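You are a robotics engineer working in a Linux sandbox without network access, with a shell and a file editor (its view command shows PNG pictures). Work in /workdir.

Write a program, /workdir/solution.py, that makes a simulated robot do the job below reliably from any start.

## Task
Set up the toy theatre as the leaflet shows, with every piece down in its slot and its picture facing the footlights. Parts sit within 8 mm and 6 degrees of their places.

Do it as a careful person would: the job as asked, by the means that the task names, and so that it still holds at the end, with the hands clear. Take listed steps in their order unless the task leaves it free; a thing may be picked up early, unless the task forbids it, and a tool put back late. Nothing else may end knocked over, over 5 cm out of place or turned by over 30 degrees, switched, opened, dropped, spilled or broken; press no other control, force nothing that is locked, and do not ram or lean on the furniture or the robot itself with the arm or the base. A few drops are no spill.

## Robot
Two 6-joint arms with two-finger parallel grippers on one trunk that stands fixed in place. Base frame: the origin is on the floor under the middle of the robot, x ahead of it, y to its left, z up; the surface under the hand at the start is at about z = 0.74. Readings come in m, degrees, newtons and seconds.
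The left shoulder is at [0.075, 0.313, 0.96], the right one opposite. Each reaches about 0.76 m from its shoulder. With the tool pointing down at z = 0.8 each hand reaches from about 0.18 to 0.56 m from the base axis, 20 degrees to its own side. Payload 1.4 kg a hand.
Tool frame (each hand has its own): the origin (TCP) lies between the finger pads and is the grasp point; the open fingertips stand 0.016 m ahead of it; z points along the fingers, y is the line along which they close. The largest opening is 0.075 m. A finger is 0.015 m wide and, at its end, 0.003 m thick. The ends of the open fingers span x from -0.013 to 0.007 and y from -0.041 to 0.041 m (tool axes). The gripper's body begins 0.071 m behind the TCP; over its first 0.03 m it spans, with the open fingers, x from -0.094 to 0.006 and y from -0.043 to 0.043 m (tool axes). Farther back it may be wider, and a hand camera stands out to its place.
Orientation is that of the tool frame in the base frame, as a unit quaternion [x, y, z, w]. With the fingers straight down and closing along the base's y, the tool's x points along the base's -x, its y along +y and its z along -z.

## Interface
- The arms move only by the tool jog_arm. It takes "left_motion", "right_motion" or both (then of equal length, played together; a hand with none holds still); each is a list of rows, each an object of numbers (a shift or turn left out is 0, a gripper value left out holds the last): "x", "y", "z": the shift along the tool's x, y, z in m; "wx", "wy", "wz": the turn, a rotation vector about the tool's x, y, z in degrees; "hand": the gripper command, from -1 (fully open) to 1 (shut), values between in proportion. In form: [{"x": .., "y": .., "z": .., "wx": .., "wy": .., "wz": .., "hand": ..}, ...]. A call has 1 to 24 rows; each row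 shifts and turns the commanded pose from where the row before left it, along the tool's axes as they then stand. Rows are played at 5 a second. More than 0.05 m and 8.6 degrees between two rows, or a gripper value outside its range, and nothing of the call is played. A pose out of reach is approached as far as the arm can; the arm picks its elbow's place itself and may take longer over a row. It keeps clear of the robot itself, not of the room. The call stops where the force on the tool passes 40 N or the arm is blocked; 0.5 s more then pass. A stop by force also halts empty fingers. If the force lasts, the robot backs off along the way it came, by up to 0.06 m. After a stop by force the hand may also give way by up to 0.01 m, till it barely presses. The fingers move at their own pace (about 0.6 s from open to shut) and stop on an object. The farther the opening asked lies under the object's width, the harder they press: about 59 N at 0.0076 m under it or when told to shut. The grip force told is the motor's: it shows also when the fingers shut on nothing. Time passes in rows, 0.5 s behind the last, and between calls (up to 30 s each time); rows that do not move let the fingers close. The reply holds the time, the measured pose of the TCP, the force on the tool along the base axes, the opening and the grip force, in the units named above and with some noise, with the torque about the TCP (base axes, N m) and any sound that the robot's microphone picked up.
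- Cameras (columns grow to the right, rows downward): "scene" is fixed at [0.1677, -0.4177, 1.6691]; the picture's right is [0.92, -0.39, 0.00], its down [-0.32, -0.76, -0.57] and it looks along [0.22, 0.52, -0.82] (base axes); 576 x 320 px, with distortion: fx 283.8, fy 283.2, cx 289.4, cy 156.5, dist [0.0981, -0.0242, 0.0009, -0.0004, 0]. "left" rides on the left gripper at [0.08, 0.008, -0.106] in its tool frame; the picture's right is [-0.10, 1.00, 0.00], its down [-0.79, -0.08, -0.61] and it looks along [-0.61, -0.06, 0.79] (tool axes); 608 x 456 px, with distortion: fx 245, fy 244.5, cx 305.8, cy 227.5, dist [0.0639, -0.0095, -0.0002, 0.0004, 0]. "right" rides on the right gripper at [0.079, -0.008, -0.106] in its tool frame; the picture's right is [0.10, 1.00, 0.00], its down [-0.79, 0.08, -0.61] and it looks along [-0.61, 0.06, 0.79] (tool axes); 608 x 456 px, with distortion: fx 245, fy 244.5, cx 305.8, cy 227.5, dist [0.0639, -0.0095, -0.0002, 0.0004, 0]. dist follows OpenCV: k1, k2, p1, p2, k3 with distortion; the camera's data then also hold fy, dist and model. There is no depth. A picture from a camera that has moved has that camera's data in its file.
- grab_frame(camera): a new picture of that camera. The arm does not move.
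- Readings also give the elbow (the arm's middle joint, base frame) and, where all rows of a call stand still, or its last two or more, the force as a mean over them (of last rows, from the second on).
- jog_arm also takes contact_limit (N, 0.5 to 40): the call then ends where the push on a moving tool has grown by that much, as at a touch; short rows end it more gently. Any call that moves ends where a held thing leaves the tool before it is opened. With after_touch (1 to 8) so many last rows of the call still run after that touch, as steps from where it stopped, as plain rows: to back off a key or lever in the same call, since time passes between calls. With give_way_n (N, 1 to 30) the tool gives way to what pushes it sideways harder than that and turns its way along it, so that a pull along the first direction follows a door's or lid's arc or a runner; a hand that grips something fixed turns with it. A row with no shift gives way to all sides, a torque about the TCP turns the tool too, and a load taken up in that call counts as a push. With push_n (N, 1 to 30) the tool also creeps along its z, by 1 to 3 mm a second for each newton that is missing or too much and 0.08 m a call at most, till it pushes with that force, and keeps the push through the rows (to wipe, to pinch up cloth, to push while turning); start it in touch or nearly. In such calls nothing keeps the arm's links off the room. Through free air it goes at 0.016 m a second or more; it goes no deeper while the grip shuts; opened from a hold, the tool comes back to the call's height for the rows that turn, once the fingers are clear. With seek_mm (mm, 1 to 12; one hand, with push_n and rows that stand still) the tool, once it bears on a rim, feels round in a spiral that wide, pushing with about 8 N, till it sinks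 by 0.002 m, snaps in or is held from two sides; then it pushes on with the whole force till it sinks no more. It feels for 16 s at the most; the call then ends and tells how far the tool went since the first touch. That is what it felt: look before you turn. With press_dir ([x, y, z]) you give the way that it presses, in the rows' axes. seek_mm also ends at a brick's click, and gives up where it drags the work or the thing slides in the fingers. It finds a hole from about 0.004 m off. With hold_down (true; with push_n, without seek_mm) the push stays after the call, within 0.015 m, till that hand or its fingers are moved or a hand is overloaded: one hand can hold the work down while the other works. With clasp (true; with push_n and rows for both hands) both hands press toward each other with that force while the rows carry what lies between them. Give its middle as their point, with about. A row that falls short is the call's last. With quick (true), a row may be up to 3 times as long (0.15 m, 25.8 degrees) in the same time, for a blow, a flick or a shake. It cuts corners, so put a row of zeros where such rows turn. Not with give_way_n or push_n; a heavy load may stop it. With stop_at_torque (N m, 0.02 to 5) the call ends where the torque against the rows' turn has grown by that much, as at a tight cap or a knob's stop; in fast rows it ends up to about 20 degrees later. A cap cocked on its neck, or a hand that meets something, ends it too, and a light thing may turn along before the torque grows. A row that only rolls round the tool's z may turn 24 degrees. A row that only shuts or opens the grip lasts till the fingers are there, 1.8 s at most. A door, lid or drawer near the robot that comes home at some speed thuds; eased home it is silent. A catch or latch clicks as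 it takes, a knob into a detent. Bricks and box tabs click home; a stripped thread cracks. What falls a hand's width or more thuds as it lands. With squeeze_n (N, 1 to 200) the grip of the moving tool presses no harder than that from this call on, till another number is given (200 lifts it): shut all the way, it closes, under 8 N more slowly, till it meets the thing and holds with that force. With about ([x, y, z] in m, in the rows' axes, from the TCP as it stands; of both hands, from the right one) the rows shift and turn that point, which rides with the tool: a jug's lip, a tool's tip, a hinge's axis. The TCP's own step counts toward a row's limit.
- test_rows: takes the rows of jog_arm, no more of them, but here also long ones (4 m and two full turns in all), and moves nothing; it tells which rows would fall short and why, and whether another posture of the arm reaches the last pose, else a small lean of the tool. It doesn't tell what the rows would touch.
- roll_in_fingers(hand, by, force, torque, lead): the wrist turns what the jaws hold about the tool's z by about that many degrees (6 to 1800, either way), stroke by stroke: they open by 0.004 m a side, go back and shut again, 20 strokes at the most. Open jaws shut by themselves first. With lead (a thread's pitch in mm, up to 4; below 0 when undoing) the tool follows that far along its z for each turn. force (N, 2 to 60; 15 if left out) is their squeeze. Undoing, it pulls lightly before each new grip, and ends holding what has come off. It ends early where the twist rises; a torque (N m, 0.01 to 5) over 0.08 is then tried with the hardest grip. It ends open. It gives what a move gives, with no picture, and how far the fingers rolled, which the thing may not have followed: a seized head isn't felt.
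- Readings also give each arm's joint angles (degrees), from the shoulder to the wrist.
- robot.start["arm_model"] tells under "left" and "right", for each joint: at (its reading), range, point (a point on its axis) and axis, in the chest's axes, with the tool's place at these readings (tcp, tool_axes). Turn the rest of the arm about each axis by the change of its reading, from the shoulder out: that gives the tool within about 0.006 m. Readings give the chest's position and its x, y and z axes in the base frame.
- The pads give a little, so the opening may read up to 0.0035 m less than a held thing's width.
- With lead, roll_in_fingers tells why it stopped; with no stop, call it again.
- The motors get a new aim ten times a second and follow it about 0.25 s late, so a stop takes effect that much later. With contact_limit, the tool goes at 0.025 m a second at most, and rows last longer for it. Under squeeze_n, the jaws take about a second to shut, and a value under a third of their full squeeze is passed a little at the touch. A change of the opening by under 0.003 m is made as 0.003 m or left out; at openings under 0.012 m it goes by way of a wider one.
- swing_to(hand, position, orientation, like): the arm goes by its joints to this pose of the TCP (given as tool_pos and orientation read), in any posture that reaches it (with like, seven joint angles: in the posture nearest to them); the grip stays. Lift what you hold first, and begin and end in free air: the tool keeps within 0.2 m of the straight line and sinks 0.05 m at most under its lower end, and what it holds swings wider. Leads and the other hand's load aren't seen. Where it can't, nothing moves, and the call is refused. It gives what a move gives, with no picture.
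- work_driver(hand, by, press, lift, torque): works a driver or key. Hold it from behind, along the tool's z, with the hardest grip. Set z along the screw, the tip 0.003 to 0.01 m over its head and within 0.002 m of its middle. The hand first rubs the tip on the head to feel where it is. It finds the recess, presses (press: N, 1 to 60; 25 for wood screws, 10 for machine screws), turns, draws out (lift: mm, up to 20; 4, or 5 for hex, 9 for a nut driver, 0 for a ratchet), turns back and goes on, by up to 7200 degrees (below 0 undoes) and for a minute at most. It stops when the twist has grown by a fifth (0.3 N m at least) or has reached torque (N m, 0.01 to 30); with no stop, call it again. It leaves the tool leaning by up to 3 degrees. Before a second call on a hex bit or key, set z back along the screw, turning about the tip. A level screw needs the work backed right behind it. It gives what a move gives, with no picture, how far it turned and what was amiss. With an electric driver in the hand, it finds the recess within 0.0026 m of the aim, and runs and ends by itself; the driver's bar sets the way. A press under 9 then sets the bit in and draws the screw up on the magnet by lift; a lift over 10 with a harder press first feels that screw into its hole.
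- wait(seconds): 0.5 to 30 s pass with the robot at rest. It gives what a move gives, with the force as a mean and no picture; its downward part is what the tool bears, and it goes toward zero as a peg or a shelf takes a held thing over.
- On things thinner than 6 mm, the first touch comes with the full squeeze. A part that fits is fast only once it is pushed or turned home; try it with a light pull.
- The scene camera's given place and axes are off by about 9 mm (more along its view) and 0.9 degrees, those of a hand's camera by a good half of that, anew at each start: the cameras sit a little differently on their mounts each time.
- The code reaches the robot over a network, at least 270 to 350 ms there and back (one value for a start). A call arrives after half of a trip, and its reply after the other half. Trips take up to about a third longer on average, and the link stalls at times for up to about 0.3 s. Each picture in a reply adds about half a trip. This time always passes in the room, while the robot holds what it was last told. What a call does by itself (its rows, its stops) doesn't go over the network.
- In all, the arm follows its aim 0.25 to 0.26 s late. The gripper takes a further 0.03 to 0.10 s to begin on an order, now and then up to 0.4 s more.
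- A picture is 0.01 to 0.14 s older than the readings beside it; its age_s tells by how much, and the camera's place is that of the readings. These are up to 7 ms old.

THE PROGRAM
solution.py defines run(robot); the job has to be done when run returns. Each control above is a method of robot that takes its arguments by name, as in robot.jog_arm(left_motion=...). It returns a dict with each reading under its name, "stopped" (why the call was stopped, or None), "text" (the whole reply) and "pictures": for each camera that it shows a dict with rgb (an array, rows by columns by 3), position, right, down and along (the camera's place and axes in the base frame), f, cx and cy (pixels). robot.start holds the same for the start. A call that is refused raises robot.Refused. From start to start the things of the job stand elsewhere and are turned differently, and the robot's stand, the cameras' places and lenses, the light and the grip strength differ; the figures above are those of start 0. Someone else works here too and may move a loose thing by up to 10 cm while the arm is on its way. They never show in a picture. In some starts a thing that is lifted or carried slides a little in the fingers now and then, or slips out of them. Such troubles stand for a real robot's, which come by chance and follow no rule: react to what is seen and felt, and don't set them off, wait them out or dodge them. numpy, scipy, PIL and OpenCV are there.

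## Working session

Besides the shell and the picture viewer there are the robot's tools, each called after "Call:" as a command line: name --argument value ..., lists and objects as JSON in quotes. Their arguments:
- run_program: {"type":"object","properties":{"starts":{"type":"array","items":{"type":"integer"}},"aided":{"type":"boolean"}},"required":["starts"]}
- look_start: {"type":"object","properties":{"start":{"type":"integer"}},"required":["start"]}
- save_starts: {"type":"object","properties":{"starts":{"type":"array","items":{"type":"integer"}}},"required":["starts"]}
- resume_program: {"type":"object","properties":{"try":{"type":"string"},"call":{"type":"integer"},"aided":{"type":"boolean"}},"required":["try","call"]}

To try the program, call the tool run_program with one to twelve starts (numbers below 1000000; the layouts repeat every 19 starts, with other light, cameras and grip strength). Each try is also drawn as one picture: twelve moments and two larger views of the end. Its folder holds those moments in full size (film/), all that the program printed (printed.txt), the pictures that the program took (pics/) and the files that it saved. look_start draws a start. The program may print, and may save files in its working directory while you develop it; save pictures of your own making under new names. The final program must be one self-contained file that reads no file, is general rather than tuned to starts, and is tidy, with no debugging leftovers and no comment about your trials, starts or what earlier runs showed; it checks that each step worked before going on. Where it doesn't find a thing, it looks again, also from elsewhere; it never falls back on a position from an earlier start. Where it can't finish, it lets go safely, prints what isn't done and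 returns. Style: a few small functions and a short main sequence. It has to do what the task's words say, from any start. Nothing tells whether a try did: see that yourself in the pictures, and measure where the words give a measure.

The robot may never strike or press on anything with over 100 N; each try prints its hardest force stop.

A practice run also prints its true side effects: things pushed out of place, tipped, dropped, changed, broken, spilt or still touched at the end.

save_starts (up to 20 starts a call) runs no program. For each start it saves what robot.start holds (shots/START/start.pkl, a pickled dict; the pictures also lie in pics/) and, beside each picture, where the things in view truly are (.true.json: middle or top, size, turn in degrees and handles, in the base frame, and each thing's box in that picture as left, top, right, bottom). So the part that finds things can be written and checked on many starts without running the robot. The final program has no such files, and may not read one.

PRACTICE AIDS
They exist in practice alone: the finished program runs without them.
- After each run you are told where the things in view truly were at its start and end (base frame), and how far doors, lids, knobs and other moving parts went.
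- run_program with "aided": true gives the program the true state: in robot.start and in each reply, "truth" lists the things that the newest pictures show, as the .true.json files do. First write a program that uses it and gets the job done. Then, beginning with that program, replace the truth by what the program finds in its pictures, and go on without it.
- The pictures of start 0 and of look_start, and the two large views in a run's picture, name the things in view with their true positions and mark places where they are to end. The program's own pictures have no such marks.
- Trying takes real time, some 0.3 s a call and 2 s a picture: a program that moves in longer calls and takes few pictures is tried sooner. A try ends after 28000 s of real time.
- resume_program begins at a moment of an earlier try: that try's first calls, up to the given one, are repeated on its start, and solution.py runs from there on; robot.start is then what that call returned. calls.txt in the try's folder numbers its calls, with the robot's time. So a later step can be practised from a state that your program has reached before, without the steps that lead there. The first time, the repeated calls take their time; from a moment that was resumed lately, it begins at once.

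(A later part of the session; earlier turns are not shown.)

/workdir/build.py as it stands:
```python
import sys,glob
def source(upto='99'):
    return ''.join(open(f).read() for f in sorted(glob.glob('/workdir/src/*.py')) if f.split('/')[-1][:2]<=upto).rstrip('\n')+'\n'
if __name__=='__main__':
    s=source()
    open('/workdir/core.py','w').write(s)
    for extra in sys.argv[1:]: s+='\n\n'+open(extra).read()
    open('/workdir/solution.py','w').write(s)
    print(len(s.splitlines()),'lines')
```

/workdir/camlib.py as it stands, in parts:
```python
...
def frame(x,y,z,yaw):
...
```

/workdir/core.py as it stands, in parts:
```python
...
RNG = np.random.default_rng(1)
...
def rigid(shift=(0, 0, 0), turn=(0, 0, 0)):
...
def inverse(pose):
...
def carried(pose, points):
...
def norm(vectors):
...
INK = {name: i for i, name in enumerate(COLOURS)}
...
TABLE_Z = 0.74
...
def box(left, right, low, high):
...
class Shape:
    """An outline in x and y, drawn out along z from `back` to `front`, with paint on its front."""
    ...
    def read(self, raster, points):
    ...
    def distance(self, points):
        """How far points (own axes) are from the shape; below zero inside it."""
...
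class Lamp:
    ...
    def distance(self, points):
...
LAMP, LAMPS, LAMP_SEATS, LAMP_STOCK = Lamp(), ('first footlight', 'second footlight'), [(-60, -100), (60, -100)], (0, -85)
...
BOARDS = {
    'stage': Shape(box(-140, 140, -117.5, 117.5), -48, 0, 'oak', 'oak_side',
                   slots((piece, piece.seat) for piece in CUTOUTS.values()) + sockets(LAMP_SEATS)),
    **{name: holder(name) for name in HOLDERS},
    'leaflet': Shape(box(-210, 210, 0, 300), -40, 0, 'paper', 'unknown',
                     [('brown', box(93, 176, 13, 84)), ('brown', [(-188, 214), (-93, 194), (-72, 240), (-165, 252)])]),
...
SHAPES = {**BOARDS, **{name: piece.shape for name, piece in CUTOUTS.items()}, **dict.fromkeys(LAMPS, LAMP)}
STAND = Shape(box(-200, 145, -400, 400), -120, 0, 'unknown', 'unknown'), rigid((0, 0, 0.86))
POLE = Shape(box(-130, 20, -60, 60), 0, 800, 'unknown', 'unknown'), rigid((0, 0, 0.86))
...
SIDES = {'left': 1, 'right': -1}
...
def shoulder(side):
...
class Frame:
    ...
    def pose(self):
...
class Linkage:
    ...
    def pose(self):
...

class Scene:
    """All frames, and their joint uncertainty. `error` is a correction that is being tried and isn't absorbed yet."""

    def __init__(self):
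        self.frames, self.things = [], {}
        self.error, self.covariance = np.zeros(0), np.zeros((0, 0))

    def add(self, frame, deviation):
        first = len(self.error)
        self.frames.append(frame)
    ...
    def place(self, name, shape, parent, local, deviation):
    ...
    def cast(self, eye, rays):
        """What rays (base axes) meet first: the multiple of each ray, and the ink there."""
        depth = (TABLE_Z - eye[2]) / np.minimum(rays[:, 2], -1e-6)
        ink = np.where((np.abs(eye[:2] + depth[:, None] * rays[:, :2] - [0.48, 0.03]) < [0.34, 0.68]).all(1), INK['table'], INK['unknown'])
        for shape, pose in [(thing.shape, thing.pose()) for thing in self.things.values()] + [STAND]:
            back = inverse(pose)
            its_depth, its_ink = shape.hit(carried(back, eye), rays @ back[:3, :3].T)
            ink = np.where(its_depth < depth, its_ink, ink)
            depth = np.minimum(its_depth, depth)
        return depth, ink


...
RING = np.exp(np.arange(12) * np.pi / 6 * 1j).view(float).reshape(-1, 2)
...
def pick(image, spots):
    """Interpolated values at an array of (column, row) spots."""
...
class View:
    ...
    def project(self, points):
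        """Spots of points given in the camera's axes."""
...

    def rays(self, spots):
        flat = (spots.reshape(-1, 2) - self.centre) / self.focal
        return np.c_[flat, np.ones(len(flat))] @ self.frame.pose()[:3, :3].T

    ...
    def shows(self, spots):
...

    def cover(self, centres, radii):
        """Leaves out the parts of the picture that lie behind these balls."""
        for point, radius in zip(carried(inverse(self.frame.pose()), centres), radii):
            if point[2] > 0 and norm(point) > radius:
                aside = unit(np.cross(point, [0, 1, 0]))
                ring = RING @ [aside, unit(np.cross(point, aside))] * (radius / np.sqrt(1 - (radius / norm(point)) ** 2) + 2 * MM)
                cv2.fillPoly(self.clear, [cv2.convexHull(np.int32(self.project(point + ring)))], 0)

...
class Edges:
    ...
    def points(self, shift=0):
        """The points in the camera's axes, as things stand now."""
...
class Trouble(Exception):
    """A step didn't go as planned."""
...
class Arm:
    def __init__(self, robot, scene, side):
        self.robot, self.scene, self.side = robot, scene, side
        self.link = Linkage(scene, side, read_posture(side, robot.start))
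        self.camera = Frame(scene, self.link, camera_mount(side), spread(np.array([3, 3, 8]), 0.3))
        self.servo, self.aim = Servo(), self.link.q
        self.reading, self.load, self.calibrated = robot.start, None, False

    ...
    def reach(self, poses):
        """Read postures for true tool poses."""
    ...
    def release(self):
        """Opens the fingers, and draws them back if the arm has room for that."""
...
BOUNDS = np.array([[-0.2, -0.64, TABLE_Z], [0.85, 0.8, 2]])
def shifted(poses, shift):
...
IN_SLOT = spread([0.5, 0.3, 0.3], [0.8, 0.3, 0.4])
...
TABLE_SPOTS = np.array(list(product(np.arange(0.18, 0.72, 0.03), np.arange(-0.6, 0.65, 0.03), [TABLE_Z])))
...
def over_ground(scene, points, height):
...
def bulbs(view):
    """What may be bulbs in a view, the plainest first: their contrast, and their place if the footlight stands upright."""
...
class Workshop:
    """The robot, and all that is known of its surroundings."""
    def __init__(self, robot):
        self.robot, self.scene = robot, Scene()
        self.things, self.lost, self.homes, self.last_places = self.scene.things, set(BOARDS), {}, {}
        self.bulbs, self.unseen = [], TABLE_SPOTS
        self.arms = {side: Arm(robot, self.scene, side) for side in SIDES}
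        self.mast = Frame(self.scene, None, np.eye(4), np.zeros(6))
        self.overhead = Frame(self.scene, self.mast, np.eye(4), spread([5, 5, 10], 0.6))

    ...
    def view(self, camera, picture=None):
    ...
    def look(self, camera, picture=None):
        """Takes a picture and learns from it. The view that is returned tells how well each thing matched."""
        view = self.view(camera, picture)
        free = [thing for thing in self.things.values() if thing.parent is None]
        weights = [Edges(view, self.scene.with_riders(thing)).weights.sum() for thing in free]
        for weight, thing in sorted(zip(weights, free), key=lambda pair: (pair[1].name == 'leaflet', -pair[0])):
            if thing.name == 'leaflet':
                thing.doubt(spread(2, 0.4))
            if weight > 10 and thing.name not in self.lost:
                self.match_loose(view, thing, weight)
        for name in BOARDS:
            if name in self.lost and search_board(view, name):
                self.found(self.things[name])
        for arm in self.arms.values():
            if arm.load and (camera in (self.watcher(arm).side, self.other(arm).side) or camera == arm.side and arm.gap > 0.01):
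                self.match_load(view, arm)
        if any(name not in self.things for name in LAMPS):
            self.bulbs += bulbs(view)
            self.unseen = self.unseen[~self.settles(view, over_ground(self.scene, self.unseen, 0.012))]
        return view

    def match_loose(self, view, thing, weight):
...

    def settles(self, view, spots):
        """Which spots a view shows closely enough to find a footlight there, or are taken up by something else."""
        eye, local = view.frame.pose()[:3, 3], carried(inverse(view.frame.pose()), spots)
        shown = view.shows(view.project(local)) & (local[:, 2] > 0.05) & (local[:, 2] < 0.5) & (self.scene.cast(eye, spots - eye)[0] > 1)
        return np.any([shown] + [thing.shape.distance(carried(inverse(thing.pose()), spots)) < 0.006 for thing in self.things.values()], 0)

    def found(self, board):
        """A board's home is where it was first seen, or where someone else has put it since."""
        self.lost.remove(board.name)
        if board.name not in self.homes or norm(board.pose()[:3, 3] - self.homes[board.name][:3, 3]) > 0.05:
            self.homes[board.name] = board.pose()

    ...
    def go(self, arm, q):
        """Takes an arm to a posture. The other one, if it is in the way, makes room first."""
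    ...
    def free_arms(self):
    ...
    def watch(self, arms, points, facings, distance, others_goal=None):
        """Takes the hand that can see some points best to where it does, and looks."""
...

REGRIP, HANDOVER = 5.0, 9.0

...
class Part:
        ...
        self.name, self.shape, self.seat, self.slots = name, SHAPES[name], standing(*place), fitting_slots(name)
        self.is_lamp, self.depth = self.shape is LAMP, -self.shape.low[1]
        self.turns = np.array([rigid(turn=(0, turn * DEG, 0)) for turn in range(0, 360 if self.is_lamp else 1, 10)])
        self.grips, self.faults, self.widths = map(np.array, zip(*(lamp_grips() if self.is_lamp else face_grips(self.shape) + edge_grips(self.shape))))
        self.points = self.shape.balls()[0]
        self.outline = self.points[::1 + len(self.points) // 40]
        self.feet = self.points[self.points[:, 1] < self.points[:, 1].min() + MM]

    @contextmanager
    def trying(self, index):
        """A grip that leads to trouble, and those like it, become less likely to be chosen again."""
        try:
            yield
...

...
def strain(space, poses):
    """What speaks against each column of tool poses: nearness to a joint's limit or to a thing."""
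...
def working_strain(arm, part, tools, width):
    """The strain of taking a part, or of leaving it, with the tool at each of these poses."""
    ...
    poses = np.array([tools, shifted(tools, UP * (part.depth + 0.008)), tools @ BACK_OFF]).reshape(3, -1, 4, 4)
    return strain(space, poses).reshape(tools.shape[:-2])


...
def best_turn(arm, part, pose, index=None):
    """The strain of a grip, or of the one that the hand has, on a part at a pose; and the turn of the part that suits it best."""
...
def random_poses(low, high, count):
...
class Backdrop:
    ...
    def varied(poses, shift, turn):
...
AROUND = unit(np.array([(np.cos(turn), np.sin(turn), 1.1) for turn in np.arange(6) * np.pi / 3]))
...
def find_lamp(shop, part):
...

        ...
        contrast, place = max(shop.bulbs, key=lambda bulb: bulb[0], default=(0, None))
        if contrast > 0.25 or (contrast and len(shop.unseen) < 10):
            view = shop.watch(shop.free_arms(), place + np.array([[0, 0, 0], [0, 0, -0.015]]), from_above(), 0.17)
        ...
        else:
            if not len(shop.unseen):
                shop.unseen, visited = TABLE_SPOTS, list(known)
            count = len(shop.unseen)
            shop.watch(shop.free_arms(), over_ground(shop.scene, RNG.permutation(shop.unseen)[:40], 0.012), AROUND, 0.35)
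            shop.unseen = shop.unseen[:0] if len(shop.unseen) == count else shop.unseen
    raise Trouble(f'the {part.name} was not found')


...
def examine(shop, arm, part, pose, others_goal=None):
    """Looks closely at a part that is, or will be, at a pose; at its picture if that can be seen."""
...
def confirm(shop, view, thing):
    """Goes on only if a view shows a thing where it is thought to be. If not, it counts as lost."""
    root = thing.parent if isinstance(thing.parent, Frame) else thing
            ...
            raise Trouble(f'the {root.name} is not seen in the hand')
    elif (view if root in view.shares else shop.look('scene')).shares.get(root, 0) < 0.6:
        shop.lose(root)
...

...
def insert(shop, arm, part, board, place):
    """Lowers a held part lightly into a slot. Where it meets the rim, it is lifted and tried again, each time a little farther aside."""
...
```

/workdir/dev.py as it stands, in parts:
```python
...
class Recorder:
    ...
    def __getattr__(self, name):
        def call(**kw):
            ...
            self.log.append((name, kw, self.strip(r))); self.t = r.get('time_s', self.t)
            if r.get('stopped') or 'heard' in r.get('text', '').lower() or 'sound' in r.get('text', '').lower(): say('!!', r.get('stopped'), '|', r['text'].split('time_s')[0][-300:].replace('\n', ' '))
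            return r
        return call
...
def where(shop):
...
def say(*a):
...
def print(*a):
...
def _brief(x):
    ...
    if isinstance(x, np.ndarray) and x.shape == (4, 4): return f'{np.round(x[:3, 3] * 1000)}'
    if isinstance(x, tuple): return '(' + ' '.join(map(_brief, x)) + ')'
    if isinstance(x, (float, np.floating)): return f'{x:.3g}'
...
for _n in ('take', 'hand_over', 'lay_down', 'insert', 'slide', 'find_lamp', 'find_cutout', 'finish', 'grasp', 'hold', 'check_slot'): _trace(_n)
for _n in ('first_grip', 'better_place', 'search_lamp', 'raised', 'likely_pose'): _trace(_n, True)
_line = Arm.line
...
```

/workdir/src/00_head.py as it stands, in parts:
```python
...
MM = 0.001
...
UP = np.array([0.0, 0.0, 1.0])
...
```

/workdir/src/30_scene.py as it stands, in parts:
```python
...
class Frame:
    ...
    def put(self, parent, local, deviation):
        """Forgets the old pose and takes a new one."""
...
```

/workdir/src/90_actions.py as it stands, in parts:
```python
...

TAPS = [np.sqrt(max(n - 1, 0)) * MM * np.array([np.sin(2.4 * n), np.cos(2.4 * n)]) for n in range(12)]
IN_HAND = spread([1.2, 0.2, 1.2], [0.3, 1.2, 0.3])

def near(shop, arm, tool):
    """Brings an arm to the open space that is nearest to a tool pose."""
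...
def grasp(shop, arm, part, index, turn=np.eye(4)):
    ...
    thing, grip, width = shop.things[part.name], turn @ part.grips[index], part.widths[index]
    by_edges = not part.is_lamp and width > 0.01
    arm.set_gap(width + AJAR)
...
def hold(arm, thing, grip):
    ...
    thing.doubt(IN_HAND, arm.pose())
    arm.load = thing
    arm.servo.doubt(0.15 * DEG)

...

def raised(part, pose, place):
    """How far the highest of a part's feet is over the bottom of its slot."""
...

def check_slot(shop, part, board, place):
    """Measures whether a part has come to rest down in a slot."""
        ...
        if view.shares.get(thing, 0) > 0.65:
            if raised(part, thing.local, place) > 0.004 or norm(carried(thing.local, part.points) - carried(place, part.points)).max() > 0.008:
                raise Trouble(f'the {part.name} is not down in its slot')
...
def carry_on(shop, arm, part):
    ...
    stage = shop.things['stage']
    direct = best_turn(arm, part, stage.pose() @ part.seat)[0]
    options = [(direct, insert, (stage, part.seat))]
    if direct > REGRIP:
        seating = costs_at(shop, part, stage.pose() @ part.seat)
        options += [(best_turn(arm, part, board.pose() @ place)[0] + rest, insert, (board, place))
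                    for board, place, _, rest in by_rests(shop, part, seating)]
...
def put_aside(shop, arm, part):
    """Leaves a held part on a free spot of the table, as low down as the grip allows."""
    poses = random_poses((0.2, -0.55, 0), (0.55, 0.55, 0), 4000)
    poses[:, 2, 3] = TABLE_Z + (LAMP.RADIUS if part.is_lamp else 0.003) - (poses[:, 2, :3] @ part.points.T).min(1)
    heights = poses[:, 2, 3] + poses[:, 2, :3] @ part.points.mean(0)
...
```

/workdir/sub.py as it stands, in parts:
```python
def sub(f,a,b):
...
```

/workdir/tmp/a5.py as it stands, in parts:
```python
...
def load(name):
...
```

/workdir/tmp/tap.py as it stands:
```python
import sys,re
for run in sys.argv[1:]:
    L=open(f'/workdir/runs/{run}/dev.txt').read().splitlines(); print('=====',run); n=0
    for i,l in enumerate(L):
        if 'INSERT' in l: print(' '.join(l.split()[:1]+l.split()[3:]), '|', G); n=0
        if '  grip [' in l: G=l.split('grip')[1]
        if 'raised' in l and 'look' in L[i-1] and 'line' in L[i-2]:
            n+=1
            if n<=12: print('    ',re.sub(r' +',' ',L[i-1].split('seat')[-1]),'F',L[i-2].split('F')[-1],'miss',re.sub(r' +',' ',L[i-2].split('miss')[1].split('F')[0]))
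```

```bash
cd /workdir && python3 tmp/tap.py 015_start24 | head -48 | cut -c1-190; python3 tmp/tap.py 015_start23 | grep -A8 "castle" | head -24 | cut -c1-190
```

```text
===== 015_start24
[32 right first footlight stage [ 60. -100. 0.] |  [ 0. 20.  0.] z [ 0. -1.  0.] y [0. 0. 1.]
     [ -0.3 3.3 0.4 -0.4 -179.8 0.7] F  [0.2, 0.4, 0.7] miss  [-0.4 0.7 -0.3] [-0. -0.2 -0.2] 
[70 left second footlight stage [ -60. -100. 0.] |  [-4. 30.  0.] z [ 0.34 -0.94  0.  ] y [0. 0. 1.]
     [ 1.4 13.3 -1.2 0.9 -159.7 0.7] F  [1.6, 1.9, 5.8] miss  [ 0.6 -1.9 9.6] [0.3 0.2 0. ] 
     [ -0.4 11.4 0.6 0.2 -160.4 0. ] F  [-0.1, 1.2, 4.6] miss  [0.1 0.4 6.5] [-0.1 0.1 0.5] 
     [ -0.9 2.5 -0.3 0. -160.2 0. ] F  [0.7, 0.0, 0.8] miss  [ 0.5 0.3 -2. ] [0. 0.1 0.3] 
[107 right teal wave stage [ 0. -8. 0.] |  [36. 28.  0.] z [-0.17 -0.98  0.  ] y [-0. -0. -1.]
     [-0.2 18.4 -1.6 0.5 0.2 -0. ] F  [-0.9, 0.3, 3.4] miss  [0.7 1.1 6.1] [-0.3 0.1 -0.4] 
     [-0. 18.4 -2.2 0.6 0. -0. ] F  [-2.3, -1.1, 4.2] miss  [ 2. -0.6 6.3] [-0.5 -0. -0.2] 
     [-1.3 19.6 -2.4 0.2 -0.3 -0.5] F  [1.4, 0.1, 4.1] miss  [1.7 0.3 7.1] [-0.1 0.4 0.2] 
     [-0. 15.7 -2.9 0.2 -0.6 -0.3] F  [-0.7, 0.5, 1.3] miss  [1.9 0. 3.9] [-0.4 0.4 0.6] 
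     [ 0.2 21.8 1.3 -0.1 -0.2 0.2] F  [1.2, -0.6, 6.7] miss  [-0.1 -0.1 9.8] [ 0.1 -0.1 0.2] 
     [-1.2 19.7 -2.9 0.3 -0.1 -0.2] F  [-0.3, -1.5, 4.8] miss  [ 1. -1. 7.4] [-0.3 0.2 0.1] 
     [ 1.5 17.9 -2.5 0.3 -0.5 -0.9] F  [0.5, 0.4, 3.3] miss  [2.6 0.5 5.1] [-0.4 0.8 0.3] 
     [-1.3 19.7 -1.9 0.4 -0.1 -0.3] F  [1.0, -2.5, 4.5] miss  [ 2.4 -0.6 7.7] [-0.3 0.2 0. ] 
     [ 1.5 18.9 -2.6 -0.2 -0.2 -0.7] F  [-1.7, -0.4, 3.9] miss  [ 0.5 -0.7 6.2] [0.1 0.7 0.2] 
     [ 1.6 21.9 2. 0.1 -0.1 0. ] F  [1.2, -0.8, 7.0] miss  [ 0. -0.1 9.6] [-0. -0. -0.] 
     [-1.7 20.3 -2. -0. -0.3 -0.1] F  [0.9, -1.6, 5.1] miss  [ 0.3 -0.9 8.4] [0. 0.1 0.2] 
     [ 4.4 21.8 -1.6 0.2 -0. 0.1] F  [0.3, -0.2, 4.9] miss  [ 0.7 -1. 9.7] [-0.2 0. -0. ] 
[186 right teal wave stage [ 0. -8. 0.] |  [36. 28.  0.] z [-0.17 -0.98  0.  ] y [-0. -0. -1.]
     [-1.1 19.3 -2.4 0.5 -0.1 -1. ] F  [3.7, -0.2, 3.3] miss  [1.8 1. 6.7] [-0.4 0.8 -0.1] 
     [-2.6 20.2 -2.1 0.6 0.2 -1.4] F  [0.4, -0.5, 2.8] miss  [2. 1.6 7.2] [-0.6 1.4 -0.3] 
     [-1.5 20.2 -2.1 0.6 0. -0.2] F  [2.2, -1.4, 5.8] miss  [1.4 0.9 7.7] [-0.5 0.1 -0.2] 
     [ 2. 21.8 1.1 -0.1 0.4 0. ] F  [-0.9, -1.2, 5.5] miss  [-1.5 -0.5 9.8] [ 0.2 -0. -0.4] 
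     [-0.7 21.9 1.8 0.1 0.1 0. ] F  [3.2, -0.5, 6.6] miss  [-0.6 0.3 9.8] [ 0. 0.1 -0.1] 
     [-1.6 20.1 -2.8 0.3 0.2 -0.4] F  [-3.0, -0.9, 3.5] miss  [ 1.2 -0.5 7.6] [-0.3 0.4 -0.2] 
     [ 1.1 22. 0.4 0.2 0.2 -0.8] F  [2.3, 1.1, 4.3] miss  [-1. 1.2 8.7] [ 0.1 0.8 -0.3] 
     [-3. 22. 2.2 -0. 0.1 -0.2] F  [0.5, 0.2, 5.3] miss  [-1. -0.2 9.6] [ 0.1 0.3 -0.1] 
     [-0.4 18.4 -2.7 -0. -0.6 -0.5] F  [1.5, -0.6, 3.8] miss  [-0.4 1.6 6. ] [-0.1 0.6 0.6] 
     [ 1.6 21.6 2.4 0.2 -0.2 0.3] F  [1.4, 0.1, 7.3] miss  [-0.5 0.5 8.1] [-0.2 -0.1 0.1] 
     [-3.2 21.9 -0.1 -0. 0. -0.2] F  [-0.3, -0.6, 5.4] miss  [-0.9 -0.7 10. ] [ 0. 0.2 -0. ] 
     [ 3.6 22.1 -0.9 0.2 -0.1 -0.1] F  [0.7, -0.2, 6.2] miss  [-0.5 0.5 9.9] [-0.2 0.2 0.1] 
[263 right teal wave stage [ 0. -8. 0.] |  [36. 28.  0.] z [-0.17 -0.98  0.  ] y [-0. -0. -1.]
     [-0.8 22. 0. 0.2 0.1 -0.2] F  [0.7, 0.6, 7.0] miss  [-0.1 0.6 10. ] [-0.1 0.4 -0.1] 
     [-1.5 20. -2.1 0.7 0.4 -1.1] F  [0.6, -1.0, 3.5] miss  [1.2 2.5 7. ] [-0.6 0.4 -0.6] 
     [-2. 20.8 -1.5 0.2 -0.3 -0.6] F  [-0.3, -1.6, 5.4] miss  [0.7 1. 8.2] [-0.2 0.6 0.2] 
     [-1.3 19.8 -2.6 0.4 0. -1. ] F  [-0.8, -1.1, 3.9] miss  [1.5 1.9 6.9] [-0.5 0.5 -0.1] 
     [-1.5 22. 0.8 0.2 -0.4 -0.1] F  [2.1, -0.6, 6.2] miss  [-0.3 1.6 9.9] [-0.1 0.3 0.3] 
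     [-1. 19.3 -2.9 0.3 -0.4 -0.2] F  [0.4, -0.9, 4.2] miss  [1. 0.1 7.3] [-0.4 0.3 0.3] 
     [ 1.2 21.8 -0.5 0.1 -0.1 -0.4] F  [0.3, -0.1, 6.0] miss  [0.7 1.3 9.4] [-0.1 0.4 0. ] 
     [-5. 20.3 -1.7 0.7 0.1 -1.4] F  [0.9, -0.6, 3.1] miss  [2.1 2.8 7.6] [-0.6 0.4 -0.2] 
     [-0.1 19.7 -3.6 -0. -0.4 -0.3] F  [-1.1, -0.1, 3.5] miss  [0.4 0.9 7.4] [-0. 0.3 0.2] 
     [ 0.5 21.9 1.4 0.4 -0.1 0. ] F  [1.2, -0.6, 6.9] miss  [0.4 0.9 9.2] [-0.2 -0.1 -0. ] 
     [-5.2 20.8 -3. 0.6 0.3 -0.6] F  [-0.3, -0.1, 3.2] miss  [1.9 1.1 8.2] [-0.5 0.5 -0.4] 
     [ 1.6 19.1 -3.2 -0. -0.4 -0.3] F  [-0.6, 0.3, 3.7] miss  [1.8 1.6 6.6] [-0.1 0.3 0.4] 
[340 right teal wave stage [ 0. -8. 0.] |  [36. 28.  0.] z [-0.17 -0.98  0.  ] y [-0. -0. -1.]
     [-0.8 21.8 -0.2 -0. 0. -0.1] F  [0.0, -0.7, 5.5] miss  [ 0.5 -0.5 10. ] [0. 0.2 0. ] 
[191 left castle stage [88. 60. 0.] |  [  0. 128.  17.] z [ 0.   -0.34 -0.94] y [-1.  0.  0.]
     [-0. 18.8 -0.8 0.1 0.2 0.3] F  [-0.2, -0.2, 3.7] miss  [ 0. -1.2 6.7] [-0.1 -0.3 -0.6] 
     [ 6.2 21.8 -2.9 0.8 0.1 1.3] F  [-1.0, 0.4, 4.0] miss  [ 2.5 -2.4 9.4] [ 0.3 -1. -1. ] 
     [-0.6 19. -1.7 0.5 0.2 0.2] F  [-0.7, 0.3, 3.8] miss  [ 0.5 -1.1 7. ] [-0.1 -0.6 -0.3] 
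     [ 7. 22.4 -4.2 0.9 0.1 1.3] F  [-0.8, -0.5, 3.5] miss  [ 1.6 -2.1 10.1] [ 0.2 -1.3 -0.9] 
     [ 4.5 21.8 -1.1 0.4 0. 1.1] F  [-1.7, 1.9, 4.0] miss  [ 2. -2.1 9.2] [ 0.3 -1. -0.8] 
     [-0.7 18.8 -2. 0.1 0.1 0.3] F  [-1.5, 2.1, 3.5] miss  [ 0.3 -0.1 6.4] [ 0. -0.6 -0.3] 
     [ 4.9 22.3 -3.6 1. 0.4 0.7] F  [-0.1, -0.9, 3.1] miss  [ 1.5 -1.8 9.1] [-0.1 -1.1 -0.6] 
     [-0.4 19. -1. 0.5 0.1 0.4] F  [-1.1, -0.2, 3.6] miss  [ 0.9 -1.2 6.3] [ 0.1 -0.4 -0.4] 
--
[274 left castle stage [88. 60. 0.] |  [  0. 128.  17.] z [ 0.   -0.34 -0.94] y [-1.  0.  0.]
     [-0. 19.2 -1.3 0.3 0.3 0. ] F  [-1.0, 1.1, 3.2] miss  [-0.2 -1.6 6.5] [-0. -0.6 -0.2] 
     [ 5.3 21.8 -2.7 0.5 0.1 1.2] F  [-0.5, -0.3, 3.4] miss  [ 1.9 -2.1 9.4] [ 0.1 -1.1 -1. ] 
     [-0. 19.2 -1.2 0.1 0.4 0.3] F  [-0.8, 0.5, 4.7] miss  [ 0.5 -0.8 7.1] [-0.3 -0.4 -0.4] 
     [ 6.3 22.5 -4.7 0.7 0.3 1.5] F  [-0.3, 0.6, 3.8] miss  [ 1.9 -2.4 9.9] [ 0.2 -0.9 -1.5] 
     [ 0. 19. -0.7 0.6 -0.1 0.1] F  [-0.1, 0.7, 3.2] miss  [ 0.5 -0.7 5.9] [ 0.2 -0.5 0. ] 
     [-1.4 19. -1.2 -0.1 0.1 -0. ] F  [-1.6, 1.3, 2.8] miss  [-0.6 -0.2 6.6] [-0. -0.5 0. ] 
     [ 7.1 22.5 -3.4 0.6 0.2 1.4] F  [0.2, 1.4, 3.4] miss  [ 2. -2.4 9.6] [ 0.3 -0.8 -1.3] 
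     [-0.9 19.1 -0.7 0.6 0.3 0.4] F  [0.0, 1.0, 3.6] miss  [-0.4 -1.8 6.1] [ 0.1 -0.4 -0.5] 
--
[351 left castle stage [88. 60. 0.] |  [  0. 128.  17.] z [ 0.   -0.34 -0.94] y [-1.  0.  0.]
     [-0.5 19.1 -1.1 0.3 0.2 0.1] F  [-1.1, 0.6, 3.7] miss  [-0.2 -0.6 6.6] [ 0. -0.4 -0.2] 
     [-0.3 18.9 -0.8 0.6 0.1 -0. ] F  [-1.0, 0.4, 3.6] miss  [-1.2 -0.5 4.9] [ 0.1 -0.4 0.1] 
     [ 0. 18.8 -0.7 0.4 -0.1 0.4] F  [-1.0, 1.0, 4.0] miss  [-0.3 -0.1 6.3] [ 0.2 -0.5 -0.3] 
```

```bash
cd /workdir && python3 tmp/tap.py 015_start30 014_start32 014_start21 2>/dev/null | cut -c1-150 | head -90; ls runs
```

```text
===== 015_start30
[42 right first footlight stage [ 60. -100. 0.] |  [ 4. 30.  0.] z [-0.34 -0.94  0.  ] y [0. 0. 1.]
     [-0.7 3.8 0.4 0. 0.5 0.3] F  [-1.0, -0.6, 1.7] miss  [-0.8 1.1 -0.5] [-0.2 0.1 -0.5] 
[66 right second footlight stage [ -60. -100. 0.] |  [ 0. 20.  0.] z [ 0. -1.  0.] y [0. 0. 1.]
[100 right second footlight stage [ -60. -100. 0.] |  [ 0. 31.  0.] z [ 0. -1.  0.] y [0. 0. 1.]
     [ 0.7 4.2 -1.9 -0.2 159.8 0.6] F  [-0.5, -1.3, 1.3] miss  [ 0.2 1.4 -0.2] [-0. -0.4 0.3] 
[124 right teal wave stage [ 0. -8. 0.] |  [-16.  28.   0.] z [ 0.17 -0.98  0.  ] y [-0. -0. -1.]
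     [-0. 11.7 -0.4 0.1 0.1 0.2] F  [1.9, 1.9, 1.8] miss  [-0.3 0.6 0.1] [-0.1 -0.1 -0.1] 
[148 left blue wave stage [ 0. 60. 0.] |  [-8. 36.  0.] z [ 0.34 -0.94  0.  ] y [-0. -0. -1.]
     [ 0.3 21.2 0.9 -0.1 -0.5 0. ] F  [1.3, -2.7, 7.2] miss  [ 0.4 -1.2 9.4] [0.4 0. 0.2] 
     [ 0.1 21.3 0.9 -0.2 -0.2 -0.1] F  [-0.1, -1.7, 7.1] miss  [-0.2 -1.3 9. ] [0.3 0. 0.1] 
     [ 0. 13.1 -1.5 0.5 -0.1 0. ] F  [1.5, -0.9, 1.7] miss  [1.1 0.6 1.8] [-0.3 0. 0.2] 
[186 left ship stage [ 5. 26. 0.] |  [-4. 76.  0.] z [ 0.87 -0.5   0.  ] y [-0. -0. -1.]
     [-0. 14.2 0.7 0.1 0.1 -0.2] F  [1.2, -1.2, 2.8] miss  [-1.2 -1.5 0.9] [0.1 0.2 0.2] 
[209 left castle stage [88. 60. 0.] |  [  0. 112.   0.] z [ 0.5  -0.87  0.  ] y [-0. -0. -1.]
     [ 0.4 13.1 -1.2 0.3 0.2 0.3] F  [4.6, -1.6, 1.1] miss  [0.1 0.1 1.9] [-0.3 -0.1 0.1] 
[232 right lighthouse stage [-88. 60. 0.] |  [ -4. 116.   0.] z [ 0.17 -0.98  0.  ] y [-0. -0. -1.]
     [-0.3 11.3 -0.5 0. -0.3 -0.1] F  [3.3, 4.3, 0.8] miss  [-0.4 0.7 -0.5] [0. 0. 0.3] 
[257 left tree stage [100. -36. 0.] |  [  0. 128.   0.] z [ 0.77 -0.64  0.  ] y [-0. -0. -1.]
     [ 0.1 7.4 -1. 0.5 -0.2 -0.1] F  [7.9, -6.6, 0.4] miss  [ 0.8 -0.4 -3.7] [-0.1 -0. 0.5] 
[283 right cliff stage [-100. -36. 0.] |  [ -8. 128.   0.] z [ 0.34 -0.94  0.  ] y [-0. -0. -1.]
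     [-0.9 11.5 0.6 -0.2 0.3 -0.2] F  [-0.2, 0.7, 0.8] miss  [-0.9 -0.2 -0.4] [ 0. 0.1 -0.4] 
[308 left sky stage [ 0. 96. 0.] |  [  0. 148.   0.] z [ 0.5  -0.87  0.  ] y [-0. -0. -1.]
     [-3.2 21.6 -2.2 0.3 -0.4 -0.2] F  [1.7, -1.3, 7.1] miss  [-2.6 1.1 8.7] [-0. 0. 0.5] 
     [-0.5 10.7 -0.9 0.4 -0.3 -0. ] F  [1.6, -0.7, 0.3] miss  [-0.2 -0.3 -0.9] [-0.1 0.2 0.4] 
[338 right arch stage [ 0. -72. 0.] |  [ -4. 148.   0.] z [ 0.5  -0.87  0.  ] y [-0. -0. -1.]
     [-0.9 10.4 0.3 -0.1 -0.1 0.1] F  [-4.2, -2.3, -1.9] miss  [-0.8 -0.6 -1.9] [0.1 0.1 0. ] 
[361 right arch stage [ 0. -72. 0.] |  [  0. 180.   0.] z [ 0.64 -0.77  0.  ] y [-0. -0. -1.]
     [-0.7 11.4 0.1 0.1 -0.2 -0.2] F  [2.8, 3.4, 2.2] miss  [-0. -0.2 -0.4] [ 0. -0.1 0.2] 
002_start6
003_start9
004_start13
005_start13
006_start13
006_start32
007_start13
008_start13
009_start13
010_start13
011_start11
012_start0
013_start21
013_start23
014_start20
014_start24
015_start23
015_start24
015_start30
015_start34
```

```bash
cd /workdir && cat sub.py; grep -n "TABLE_SPOTS\|BOUNDS" src/* oracle.py | cut -c1-170; cat oracle.py
```

```text
def sub(f,a,b):
    import glob
    f=glob.glob(f'/workdir/src/{f}*')[0] if f[0].isdigit() else f
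    s=open(f).read(); assert s.count(a)==1,(f,s.count(a),a[:60]); open(f,'w').write(s.replace(a,b))
src/60_paths.py:5:BOUNDS = np.array([[-0.2, -0.64, TABLE_Z], [0.85, 0.8, 2]])
src/60_paths.py:49:        gaps = np.minimum(np.minimum(points - BOUNDS[0], BOUNDS[1] - points).min(1) - sizes, cap)
src/70_looking.py:13:TABLE_SPOTS = np.array(list(product(np.arange(0.18, 0.72, 0.03), np.arange(-0.6, 0.65, 0.03), [TABLE_Z])))
src/70_looking.py:165:        self.bulbs, self.unseen = [], TABLE_SPOTS
src/70_looking.py:248:            self.bulbs, self.unseen = [(1, over_ground(self.scene, place[None], LAMP.BULB)[0])], TABLE_SPOTS
src/84_fallen.py:59:        beyond = norm((middles - np.clip(middles, TABLE_SPOTS.min(0), TABLE_SPOTS.max(0)))[:, :2])
src/84_fallen.py:73:    poses = shifted(flat[RNG.integers(len(flat), size=count)], RNG.uniform(TABLE_SPOTS.min(0), TABLE_SPOTS.max(0), (count, 3)))
src/85_finding.py:52:                shop.unseen, visited = TABLE_SPOTS, list(known)
"""Planning test: kinematic robot, true poses instead of pictures."""
import os; os.environ['OMP_NUM_THREADS']=os.environ['OPENBLAS_NUM_THREADS']='1'
import truthlib, sys, os, shutil, pickle, json, build, numpy as np
from types import SimpleNamespace
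class Refused(Exception): pass
def go(s):
    d=f'/workdir/tmp/or{s}'; shutil.rmtree(d,ignore_errors=True); os.makedirs(d); os.chdir(d)
    C={}; exec(compile(build.source(),'core.py','exec'),C); g=SimpleNamespace(**C)
    start=pickle.load(open(f'/workdir/shots/{s}/start.pkl','rb'))
    things={}
    for c in ('scene','left','right'):
        for x in json.load(open(f'/workdir/shots/{s}/pics/000_{c}.true.json'))['things']: things[x['name'],tuple(x['centre'])]=x
    shops=[]
    class Mock:
        def __init__(m):
            m.Refused=Refused; m.start=start; m.r=dict(start); m.t=0
            m.T={c:g.tool_pose(c,g.read_posture(c,start)) for c in g.SIDES}
        def jog_arm(m,**k):
            for c in m.T:
                for row in k.get(c+'_motion',[]):
                    v=lambda n:row.get(n,0); m.t+=.2
                    m.T[c]=m.T[c]@g.rigid((v('x'),v('y'),v('z')),np.radians([v('wx'),v('wy'),v('wz')]))
                    if 'hand' in row: m.r[c+'_finger_gap']=max(W[0]-.001,(1-row['hand'])*.0375)
                q=np.degrees(g.joint_angles(c,m.T[c])); sg=g.SIDES[c]
                m.r[c+'_joint angles']=[-sg*q[0],q[1],0,q[2],q[3],90+sg*q[4],-sg*q[5]]; m.r[c+'_tool_pos']=m.T[c][:3,3]
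            m.t+=1; m.r.update(time_s=m.t,pictures={},text='',stopped=None); return dict(m.r)
    W=[0]
    _grasp=C['grasp']
    def grasp(shop,arm,part,index,*a): W[0]=part.widths[index]; return _grasp(shop,arm,part,index,*a)
    C['grasp']=grasp
    g.Servo.lead=lambda self,ways:0*ways
    real_look=g.Workshop.look
    def look(shop,camera,picture=None):
        if picture is not None:
            real_look(shop,camera,picture)
            if camera=='right':
                truthlib.lamps(g,shop,s)
        v=SimpleNamespace(shares={t:1. for t in shop.things.values()})
        if camera!='scene' and picture is None:
            arm=shop.arms[camera]; eye=(arm.pose()@arm.camera.local)
        return v
    g.Workshop.look=look
    _vp=C['viewpoint']
    def vp(*a):
        w,q=_vp(*a); C['say'](f'  viewpoint {a[0].arm.side} worth {w:.2f} . .'); return w,q
    C['viewpoint']=vp
    exec(compile(open('/workdir/dev.py').read(),'dev.py','exec'),C)
    import io,contextlib
    o=io.StringIO()
    with contextlib.redirect_stdout(o): C['run'](Mock())
    L=open('dev.txt').read().splitlines()
    ev=[' '.join(l.split()[2:]) for l in L if any(k in l for k in ('HAND_OVER','SLIDE','LAY_DOWN'))]
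    ins=[' '.join(l.split()[3:]) for l in L if 'INSERT' in l]; ev+=['REST '+a for a,b in zip(ins,ins[1:]) if a.split()[1]==b.split()[1]]
    vw=[l.split()[-3] for l in L if 'viewpoint' in l]
    return f'== {s}: '+' | '.join(ev)+'\n   views '+' '.join(vw)+'\n   '+'\n   '.join(dict.fromkeys(o.getvalue().strip().splitlines()))[-900:]
if __name__=='__main__':
    from multiprocessing import Pool
    with Pool(2,maxtasksperchild=1) as P:
        for r in P.imap(go,list(map(int,sys.argv[1:])) or range(19)): print(r,flush=True)
```

```bash
cd /workdir && cat > tmp/e1.py <<'E'
import sys; sys.path.insert(0,'/workdir')
from sub import sub
sub('10',"STAND = Shape(box(-200, 145, -400, 400), -120, 0, 'unknown', 'unknown'), rigid((0, 0, 0.86))","STAND = Shape(box(-200, 163, -435, 435), -65, 0, 'unknown', 'unknown'), rigid((0, 0, 0.86))")
sub('30','''class Scene:
    """All frames''','''class Table:
    """The table stands square to the robot, with a wall behind it and one on its right. It is where pictures show most of its colour."""
    HALF, STEP = np.array([0.35, 0.65]), 0.02
    GRID = np.array(list(product(np.arange(0.01, 1.1, STEP), np.arange(-0.89, 1, STEP), [TABLE_Z])))

    def __init__(self):
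        self.middle, self.votes = np.array([0.5, 0.15]), np.zeros(len(self.GRID))

    def learn(self, view):
        shown = view.in_sight(self.GRID)
        self.votes += shown * np.sign(pick(view.tones, view.spots(self.GRID))[:, 0, 1:].sum(1) - 0.55)
        middles = np.array(list(product(np.arange(0.42, 0.63, self.STEP / 2), np.arange(0.2, -0.15, -self.STEP / 2))))
        inside = np.clip((self.HALF - np.abs(self.GRID[:, :2] - middles[:, None])) / self.STEP + 0.5, 0, 1).min(2)
        self.middle = middles[np.argmax(inside @ self.votes)]

    def beyond(self, points):
        """How far points are outside the table's edge; below zero within it."""
        return (np.abs(points[..., :2] - self.middle) - self.HALF).max(-1)

    def spots(self):
        """The places on the table that a hand may get to."""
        return self.GRID[(self.beyond(self.GRID) < -0.01) & (cdist(self.GRID, [shoulder(side) for side in SIDES]).min(1) < 0.68)]

    def room(self):
        """The lowest and the highest corner of the free space over the table."""
        return np.array([-0.2, self.middle[1] - self.HALF[1] - 0.085, TABLE_Z]), np.array([self.middle[0] + self.HALF[0], 0.85, 2])


class Scene:
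    """All frames''')
sub('30',"self.frames, self.things = [], {}","self.frames, self.things, self.table = [], {}, Table()")
sub('30',"ink = np.where((np.abs(eye[:2] + depth[:, None] * rays[:, :2] - [0.48, 0.03]) < [0.34, 0.68]).all(1), INK['table'], INK['unknown'])",
 "ink = np.where(self.table.beyond(eye + depth[:, None] * rays) < 0, INK['table'], INK['unknown'])")
sub('40','''    def rays(self, spots):''','''    def spots(self, points):
        """Spots of points given in the base's axes."""
        return self.project(carried(inverse(self.frame.pose()), points))

    def rays(self, spots):''')
sub('40','''    def cover(self, centres, radii):''','''    def in_sight(self, points, reach=np.inf):
        """Which points (base axes) lie in the picture, no farther off than some reach, and behind no known thing."""
        camera = self.frame.pose()
        rays = points - camera[:3, 3]
        depth = rays @ camera[:3, 2]
        return self.shows(self.spots(points)) & (depth > 0.05) & (depth < reach) & (self.frame.scene.cast(camera[:3, 3], rays)[0] > 0.999)

    def cover(self, centres, radii):''')
sub('60',"BOUNDS = np.array([[-0.2, -0.64, TABLE_Z], [0.85, 0.8, 2]])\n","")
sub('60',"        gaps = np.minimum(np.minimum(points - BOUNDS[0], BOUNDS[1] - points).min(1) - sizes, cap)",
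"        low, high = self.arm.scene.table.room()\n        gaps = np.minimum(np.minimum(points - low, high - points).min(1) - sizes, cap)")
sub('70',"TABLE_SPOTS = np.array(list(product(np.arange(0.18, 0.72, 0.03), np.arange(-0.6, 0.65, 0.03), [TABLE_Z])))\n","")
sub('70',"self.things, self.lost, self.homes, self.last_places = self.scene.things, set(BOARDS), {}, {}\n        self.bulbs, self.unseen = [], TABLE_SPOTS",
"self.things, self.table = self.scene.things, self.scene.table\n        self.lost, self.homes, self.last_places = set(BOARDS), {}, {}\n        self.bulbs, self.seen = [], np.zeros(len(Table.GRID), bool)")
sub('70','''        if any(name not in self.things for name in LAMPS):
            self.bulbs += bulbs(view)
            self.unseen = self.unseen[~self.settles(view, over_ground(self.scene, self.unseen, 0.012))]
''','''        if any(name not in self.things for name in LAMPS):
            self.table.learn(view)
            self.bulbs += bulbs(view)
            self.seen |= view.in_sight(over_ground(self.scene, Table.GRID, 0.012), 0.5)
''')
s=open('src/70_looking.py').read(); a=s.index('    def settles'); b=s.index('    def found')
s=s[:a]+'''    def unseen(self):
        """The free spots that no picture has shown closely enough to find a footlight there."""
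        spots = over_ground(self.scene, Table.GRID, 0.012)
        taken = np.any([thing.shape.distance(carried(inverse(thing.pose()), spots)) < 0.012 for thing in self.things.values()], 0)
        return spots[self.table.within_reach() & ~self.seen & ~taken]

'''+s[b:]; open('src/70_looking.py','w').write(s)
sub('30','''    def spots(self):
        """The places on the table that a hand may get to."""
        return self.GRID[(self.beyond(self.GRID) < -0.01) & (cdist(self.GRID, [shoulder(side) for side in SIDES]).min(1) < 0.68)]
''','''    def within_reach(self):
        """Which spots of the grid are places on the table that a hand may get to."""
        return (self.beyond(self.GRID) < -0.01) & (cdist(self.GRID, [shoulder(side) for side in SIDES]).min(1) < 0.68)
''')
sub('70',"self.bulbs, self.unseen = [(1, over_ground(self.scene, place[None], LAMP.BULB)[0])], TABLE_SPOTS","self.bulbs, self.seen[:] = [(1, over_ground(self.scene, place[None], LAMP.BULB)[0])], False")
sub('84',"        beyond = norm((middles - np.clip(middles, TABLE_SPOTS.min(0), TABLE_SPOTS.max(0)))[:, :2])\n","        beyond = np.maximum(shop.table.beyond(middles), 0)\n")
sub('84',"RNG.uniform(TABLE_SPOTS.min(0), TABLE_SPOTS.max(0), (count, 3)))\n    poses = varied(poses, 0,","RNG.choice(Table.GRID[shop.table.within_reach()], count))\n    poses = varied(poses, 0.01,")
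sub('85','''        if contrast > 0.25 or (contrast and len(shop.unseen) < 10):''','''        unseen = shop.unseen()
        if contrast > 0.25 or (contrast and len(unseen) < 10):''')
sub('85','''        else:
            if not len(shop.unseen):
                shop.unseen, visited = TABLE_SPOTS, list(known)
            count = len(shop.unseen)
            shop.watch(shop.free_arms(), over_ground(shop.scene, RNG.permutation(shop.unseen)[:40], 0.012), AROUND, 0.35)
            shop.unseen = shop.unseen[:0] if len(shop.unseen) == count else shop.unseen
''','''        elif len(unseen):
            shop.watch(shop.free_arms(), RNG.permutation(unseen)[:40], AROUND, 0.35)
            shop.seen |= len(shop.unseen()) >= len(unseen)
        else:
            shop.seen[:], visited = False, list(known)
''')
sub('85','''    """Goes on only if a view shows a thing where it is thought to be. If not, it counts as lost."""''','''    """A thing that a view should show, and doesn't, counts as lost. A board that is out of the view is checked from above."""''')
sub('85','''    elif (view if root in view.shares else shop.look('scene')).shares.get(root, 0) < 0.6:''','''    elif (shop.look('scene') if root.name in BOARDS and root not in view.shares else view).shares.get(root, root.name not in BOARDS) < 0.6:''')
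E
python3 tmp/e1.py && python3 build.py dev.py && cat > tmp/tb.py <<'E'
import sys; sys.path.insert(0,'/workdir')
import core, numpy as np, cv2, pickle, time
from core import *
for s in range(19):
    st=pickle.load(open(f'shots/{s}/start.pkl','rb'))
    shop=Workshop(SimpleNamespace(start=st)); o=[]
    for c in ('scene','left','right'): v=shop.look(c,st['pictures'][c]); o.append(np.round(shop.table.middle,2))
    t=time.time(); shop.table.learn(v); print(s,*o,round(time.time()-t,2),len(shop.unseen()))
E
python3 tmp/tb.py
```

```text
2311 lines
0 [0.45 0.15] [0.45 0.15] [0.45 0.15] 0.28 523
1 [0.55 0.15] [0.55 0.15] [0.55 0.15] 0.28 451
2 [ 0.51 -0.03] [ 0.51 -0.03] [ 0.51 -0.03] 0.28 502
3 [0.55 0.11] [0.55 0.11] [0.55 0.11] 0.3 422
4 [0.53 0.07] [0.53 0.07] [0.51 0.05] 0.26 539
5 [ 0.53 -0.01] [ 0.53 -0.01] [ 0.53 -0.01] 0.39 569
6 [0.51 0.01] [0.51 0.01] [0.51 0.01] 0.27 532
7 [ 0.55 -0.05] [ 0.55 -0.05] [ 0.57 -0.05] 0.28 342
8 [0.55 0.15] [0.57 0.15] [0.57 0.15] 0.3 550
9 [0.53 0.05] [0.53 0.05] [0.53 0.05] 0.29 496
10 [0.55 0.11] [0.55 0.09] [0.55 0.09] 0.27 513
11 [ 0.53 -0.01] [0.53 0.01] [0.53 0.01] 0.3 479
12 [0.57 0.09] [0.57 0.09] [0.57 0.09] 0.27 515
13 [ 0.47 -0.03] [ 0.47 -0.05] [ 0.47 -0.05] 0.29 665
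14 [0.55 0.07] [0.55 0.07] [0.57 0.05] 0.26 444
15 [0.53 0.17] [0.53 0.15] [0.53 0.15] 0.26 632
16 [0.47 0.05] [0.47 0.05] [0.47 0.05] 0.28 629
17 [0.57 0.03] [0.57 0.05] [0.57 0.05] 0.25 431
18 [0.51 0.11] [0.51 0.11] [0.51 0.09] 0.27 631
```

```bash
cd /workdir && cat > tmp/e2.py <<'E'
import sys; sys.path.insert(0,'/workdir')
from sub import sub
s=open('src/30_scene.py').read(); a=s.index('    HALF, STEP'); b=s.index('    def beyond')
s=s[:a]+'''    HALF, STEP = np.array([0.35, 0.65]), 0.02
    XS, YS = np.arange(0.01, 1.1, STEP), np.arange(-0.89, 1, STEP)
    GRID = np.array(list(product(XS, YS, [TABLE_Z])))

    def __init__(self):
        self.middle, self.votes = np.array([0.5, 0.15]), np.zeros((len(self.XS), len(self.YS)))

    def learn(self, view):
        warmth = pick(view.tones, view.spots(self.GRID))[:, 0, 1:].sum(1)
        self.votes += (view.in_sight(self.GRID) * np.sign(warmth - 0.55)).reshape(self.votes.shape)
        xs, ys = np.arange(0.42, 0.63, 0.01), np.arange(0.2, -0.15, -0.01)
        rows, columns = (np.clip((half - np.abs(line - middles[:, None])) / self.STEP + 0.5, 0, 1)
                         for half, line, middles in zip(self.HALF, (self.XS, self.YS), (xs, ys)))
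        self.middle = np.array(list(product(xs, ys)))[np.argmax(rows @ self.votes @ columns.T)]

'''+s[b:]; open('src/30_scene.py','w').write(s)
sub('70','''        if any(name not in self.things for name in LAMPS):
            self.table.learn(view)
''','''        self.table.learn(view)
        if any(name not in self.things for name in LAMPS):
''')
s=open('src/90_actions.py').read(); a=s.index('def raised'); b=s.index('def check_slot')
s=s[:a]+'''def off_place(part, pose, place):
    """Where a part's feet are, from their place at the bottom of a slot: how far aside they are, and how high the highest is."""
    offsets = carried(pose, part.feet) - carried(place, part.feet)
    return offsets[:, :2].mean(0), offsets[:, 2].max()


def insert(shop, arm, part, board, place):
    """Lowers a held part lightly into a slot. Where it meets the rim, it is lifted and tried again, each time a little farther aside.

    Once it has found the slot's mouth, it is pressed home from there.
    """
    def tool(height, aside=(0, 0)):
        return board.pose() @ rigid((*aside, height)) @ place @ turn @ inverse(thing.local)

    def offset():
        return off_place(part, inverse(board.pose()) @ thing.pose(), place)

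    thing, watcher, hover = arm.load, shop.watcher(arm), part.depth + 0.012
    turn = best_turn(arm, part, board.pose() @ place)[1]
    near(shop, arm, tool(hover))
    confirm(shop, shop.look(arm.side), board)
    if watcher is not arm:
        confirm(shop, examine(shop, watcher, part, tool(part.depth) @ thing.local, arm.reach(tool(part.depth))), thing)
    if np.isinf(working_strain(arm, part, tool(0), arm.gap + MM)):
        raise Trouble(f'the {part.name} has shifted in the fingers')
    shop.go(arm, arm.reach(tool(hover)))
    for aside in TAPS:
        confirm(shop, shop.look(arm.side), board)
        arm.line(tool(part.depth + 0.005, aside), 0.003)
        shop.look(watcher.side)
        arm.line([tool(part.depth + 0.002, aside), tool(part.depth - 0.01, aside)], 0.003, free=False)
        for lead, wiggle in PRESSES:
            shop.look(watcher.side)
            aside, height = offset()
            if height > part.depth - 0.0016:
                break
            arm.line([tool(z, aside + wiggle * way) for z, way in zip(np.linspace(height, -lead, len(RING)), RING)], free=False)
            if offset()[1] < 0.004:
                thing.put(board, place, IN_SLOT)
                arm.release()
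                return check_slot(shop, part, board, place)
        arm.line(shifted(arm.pose(), UP * (hover - offset()[1])), 0.004)
    arm.setbacks += 1
    raise Trouble(f'the {part.name} does not go into its slot')


'''+s[b:]; open('src/90_actions.py','w').write(s)
sub('90',"for n in range(12)]\n","for n in range(10)]\nPRESSES = np.array([(1, 0), (8, 1), (15, 2)]) * MM\n")
sub('90',"if raised(part, thing.local, place) > 0.004","if off_place(part, thing.local, place)[1] > 0.004")
sub('90',"    arm.load = thing\n","    arm.load, arm.setbacks = thing, 0\n")
sub('50',"self.reading, self.load, self.calibrated = robot.start, None, False","self.reading, self.load, self.setbacks, self.calibrated = robot.start, None, 0, False")
sub('90',"    direct = best_turn(arm, part, stage.pose() @ part.seat)[0]\n","    direct = best_turn(arm, part, stage.pose() @ part.seat)[0] + 2 * HANDOVER * arm.setbacks\n")
sub('90',"options += [(best_turn(arm, part, board.pose() @ place)[0] + rest, insert, (board, place))","options += [(best_turn(arm, part, board.pose() @ place)[0] + rest + HANDOVER * arm.setbacks, insert, (board, place))")
sub('80',"REGRIP, HANDOVER = 5.0, 9.0","REGRIP, HANDOVER, BY_EDGES = 5.0, 9.0, 12.0")
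sub('80',"    return strain(space, poses).reshape(tools.shape[:-2])","    return strain(space, poses).reshape(tools.shape[:-2]) + BY_EDGES * part.by_edges(width)")
sub('80','''    @contextmanager
    def trying''','''    def by_edges(self, width):
        return not self.is_lamp and width > 0.01

    @contextmanager
    def trying''')
sub('90',"by_edges = not part.is_lamp and width > 0.01","by_edges = part.by_edges(width)")
sub('90',"    poses = random_poses((0.2, -0.55, 0), (0.55, 0.55, 0), 4000)\n","    poses = random_poses((0.2, -0.55, 0), (0.55, 0.55, 0), 5000)\n    poses = poses[shop.table.beyond(poses[:, :3, :3] @ part.shape.middle + poses[:, :3, 3]) < -0.06]\n")
sub('dev.py',"'raised', ","'off_place', ")
sub('dev.py',"    if isinstance(x, tuple): return","    if isinstance(x, np.ndarray) and x.shape == (2,): return f'{np.round(x * 1000, 1)}'\n    if isinstance(x, tuple): return")
sub('dev.py',"if r.get('stopped') or 'heard' in r.get('text', '').lower() or 'sound' in r.get('text', '').lower(): say('!!', r.get('stopped'), '|', r['text'].split('time_s')[0][-300:].replace('\\n', ' '))",
 "odd = [l for l in r.get('text', '').splitlines() if not l.startswith(('time_s', 'left_', 'right_', 'chest', 'left joints', 'right joints', 'stops so far', 'picture', 'taken', 'head pan'))]\n            if odd: say('!!', ' | '.join(odd)[:400])")
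E
python3 tmp/e2.py && python3 build.py dev.py && sed -i "s/'raised' in l/'off_place' in l/" tmp/tap.py && python3 tmp/tb.py | head -5
```

```text
2328 lines
0 [0.45 0.15] [0.45 0.15] [0.45 0.15] 0.01 523
1 [0.55 0.15] [0.55 0.15] [0.55 0.15] 0.01 451
2 [ 0.51 -0.03] [ 0.51 -0.03] [ 0.51 -0.03] 0.02 502
3 [0.55 0.11] [0.55 0.11] [0.55 0.11] 0.01 422
4 [0.53 0.07] [0.53 0.07] [0.51 0.05] 0.01 539
```

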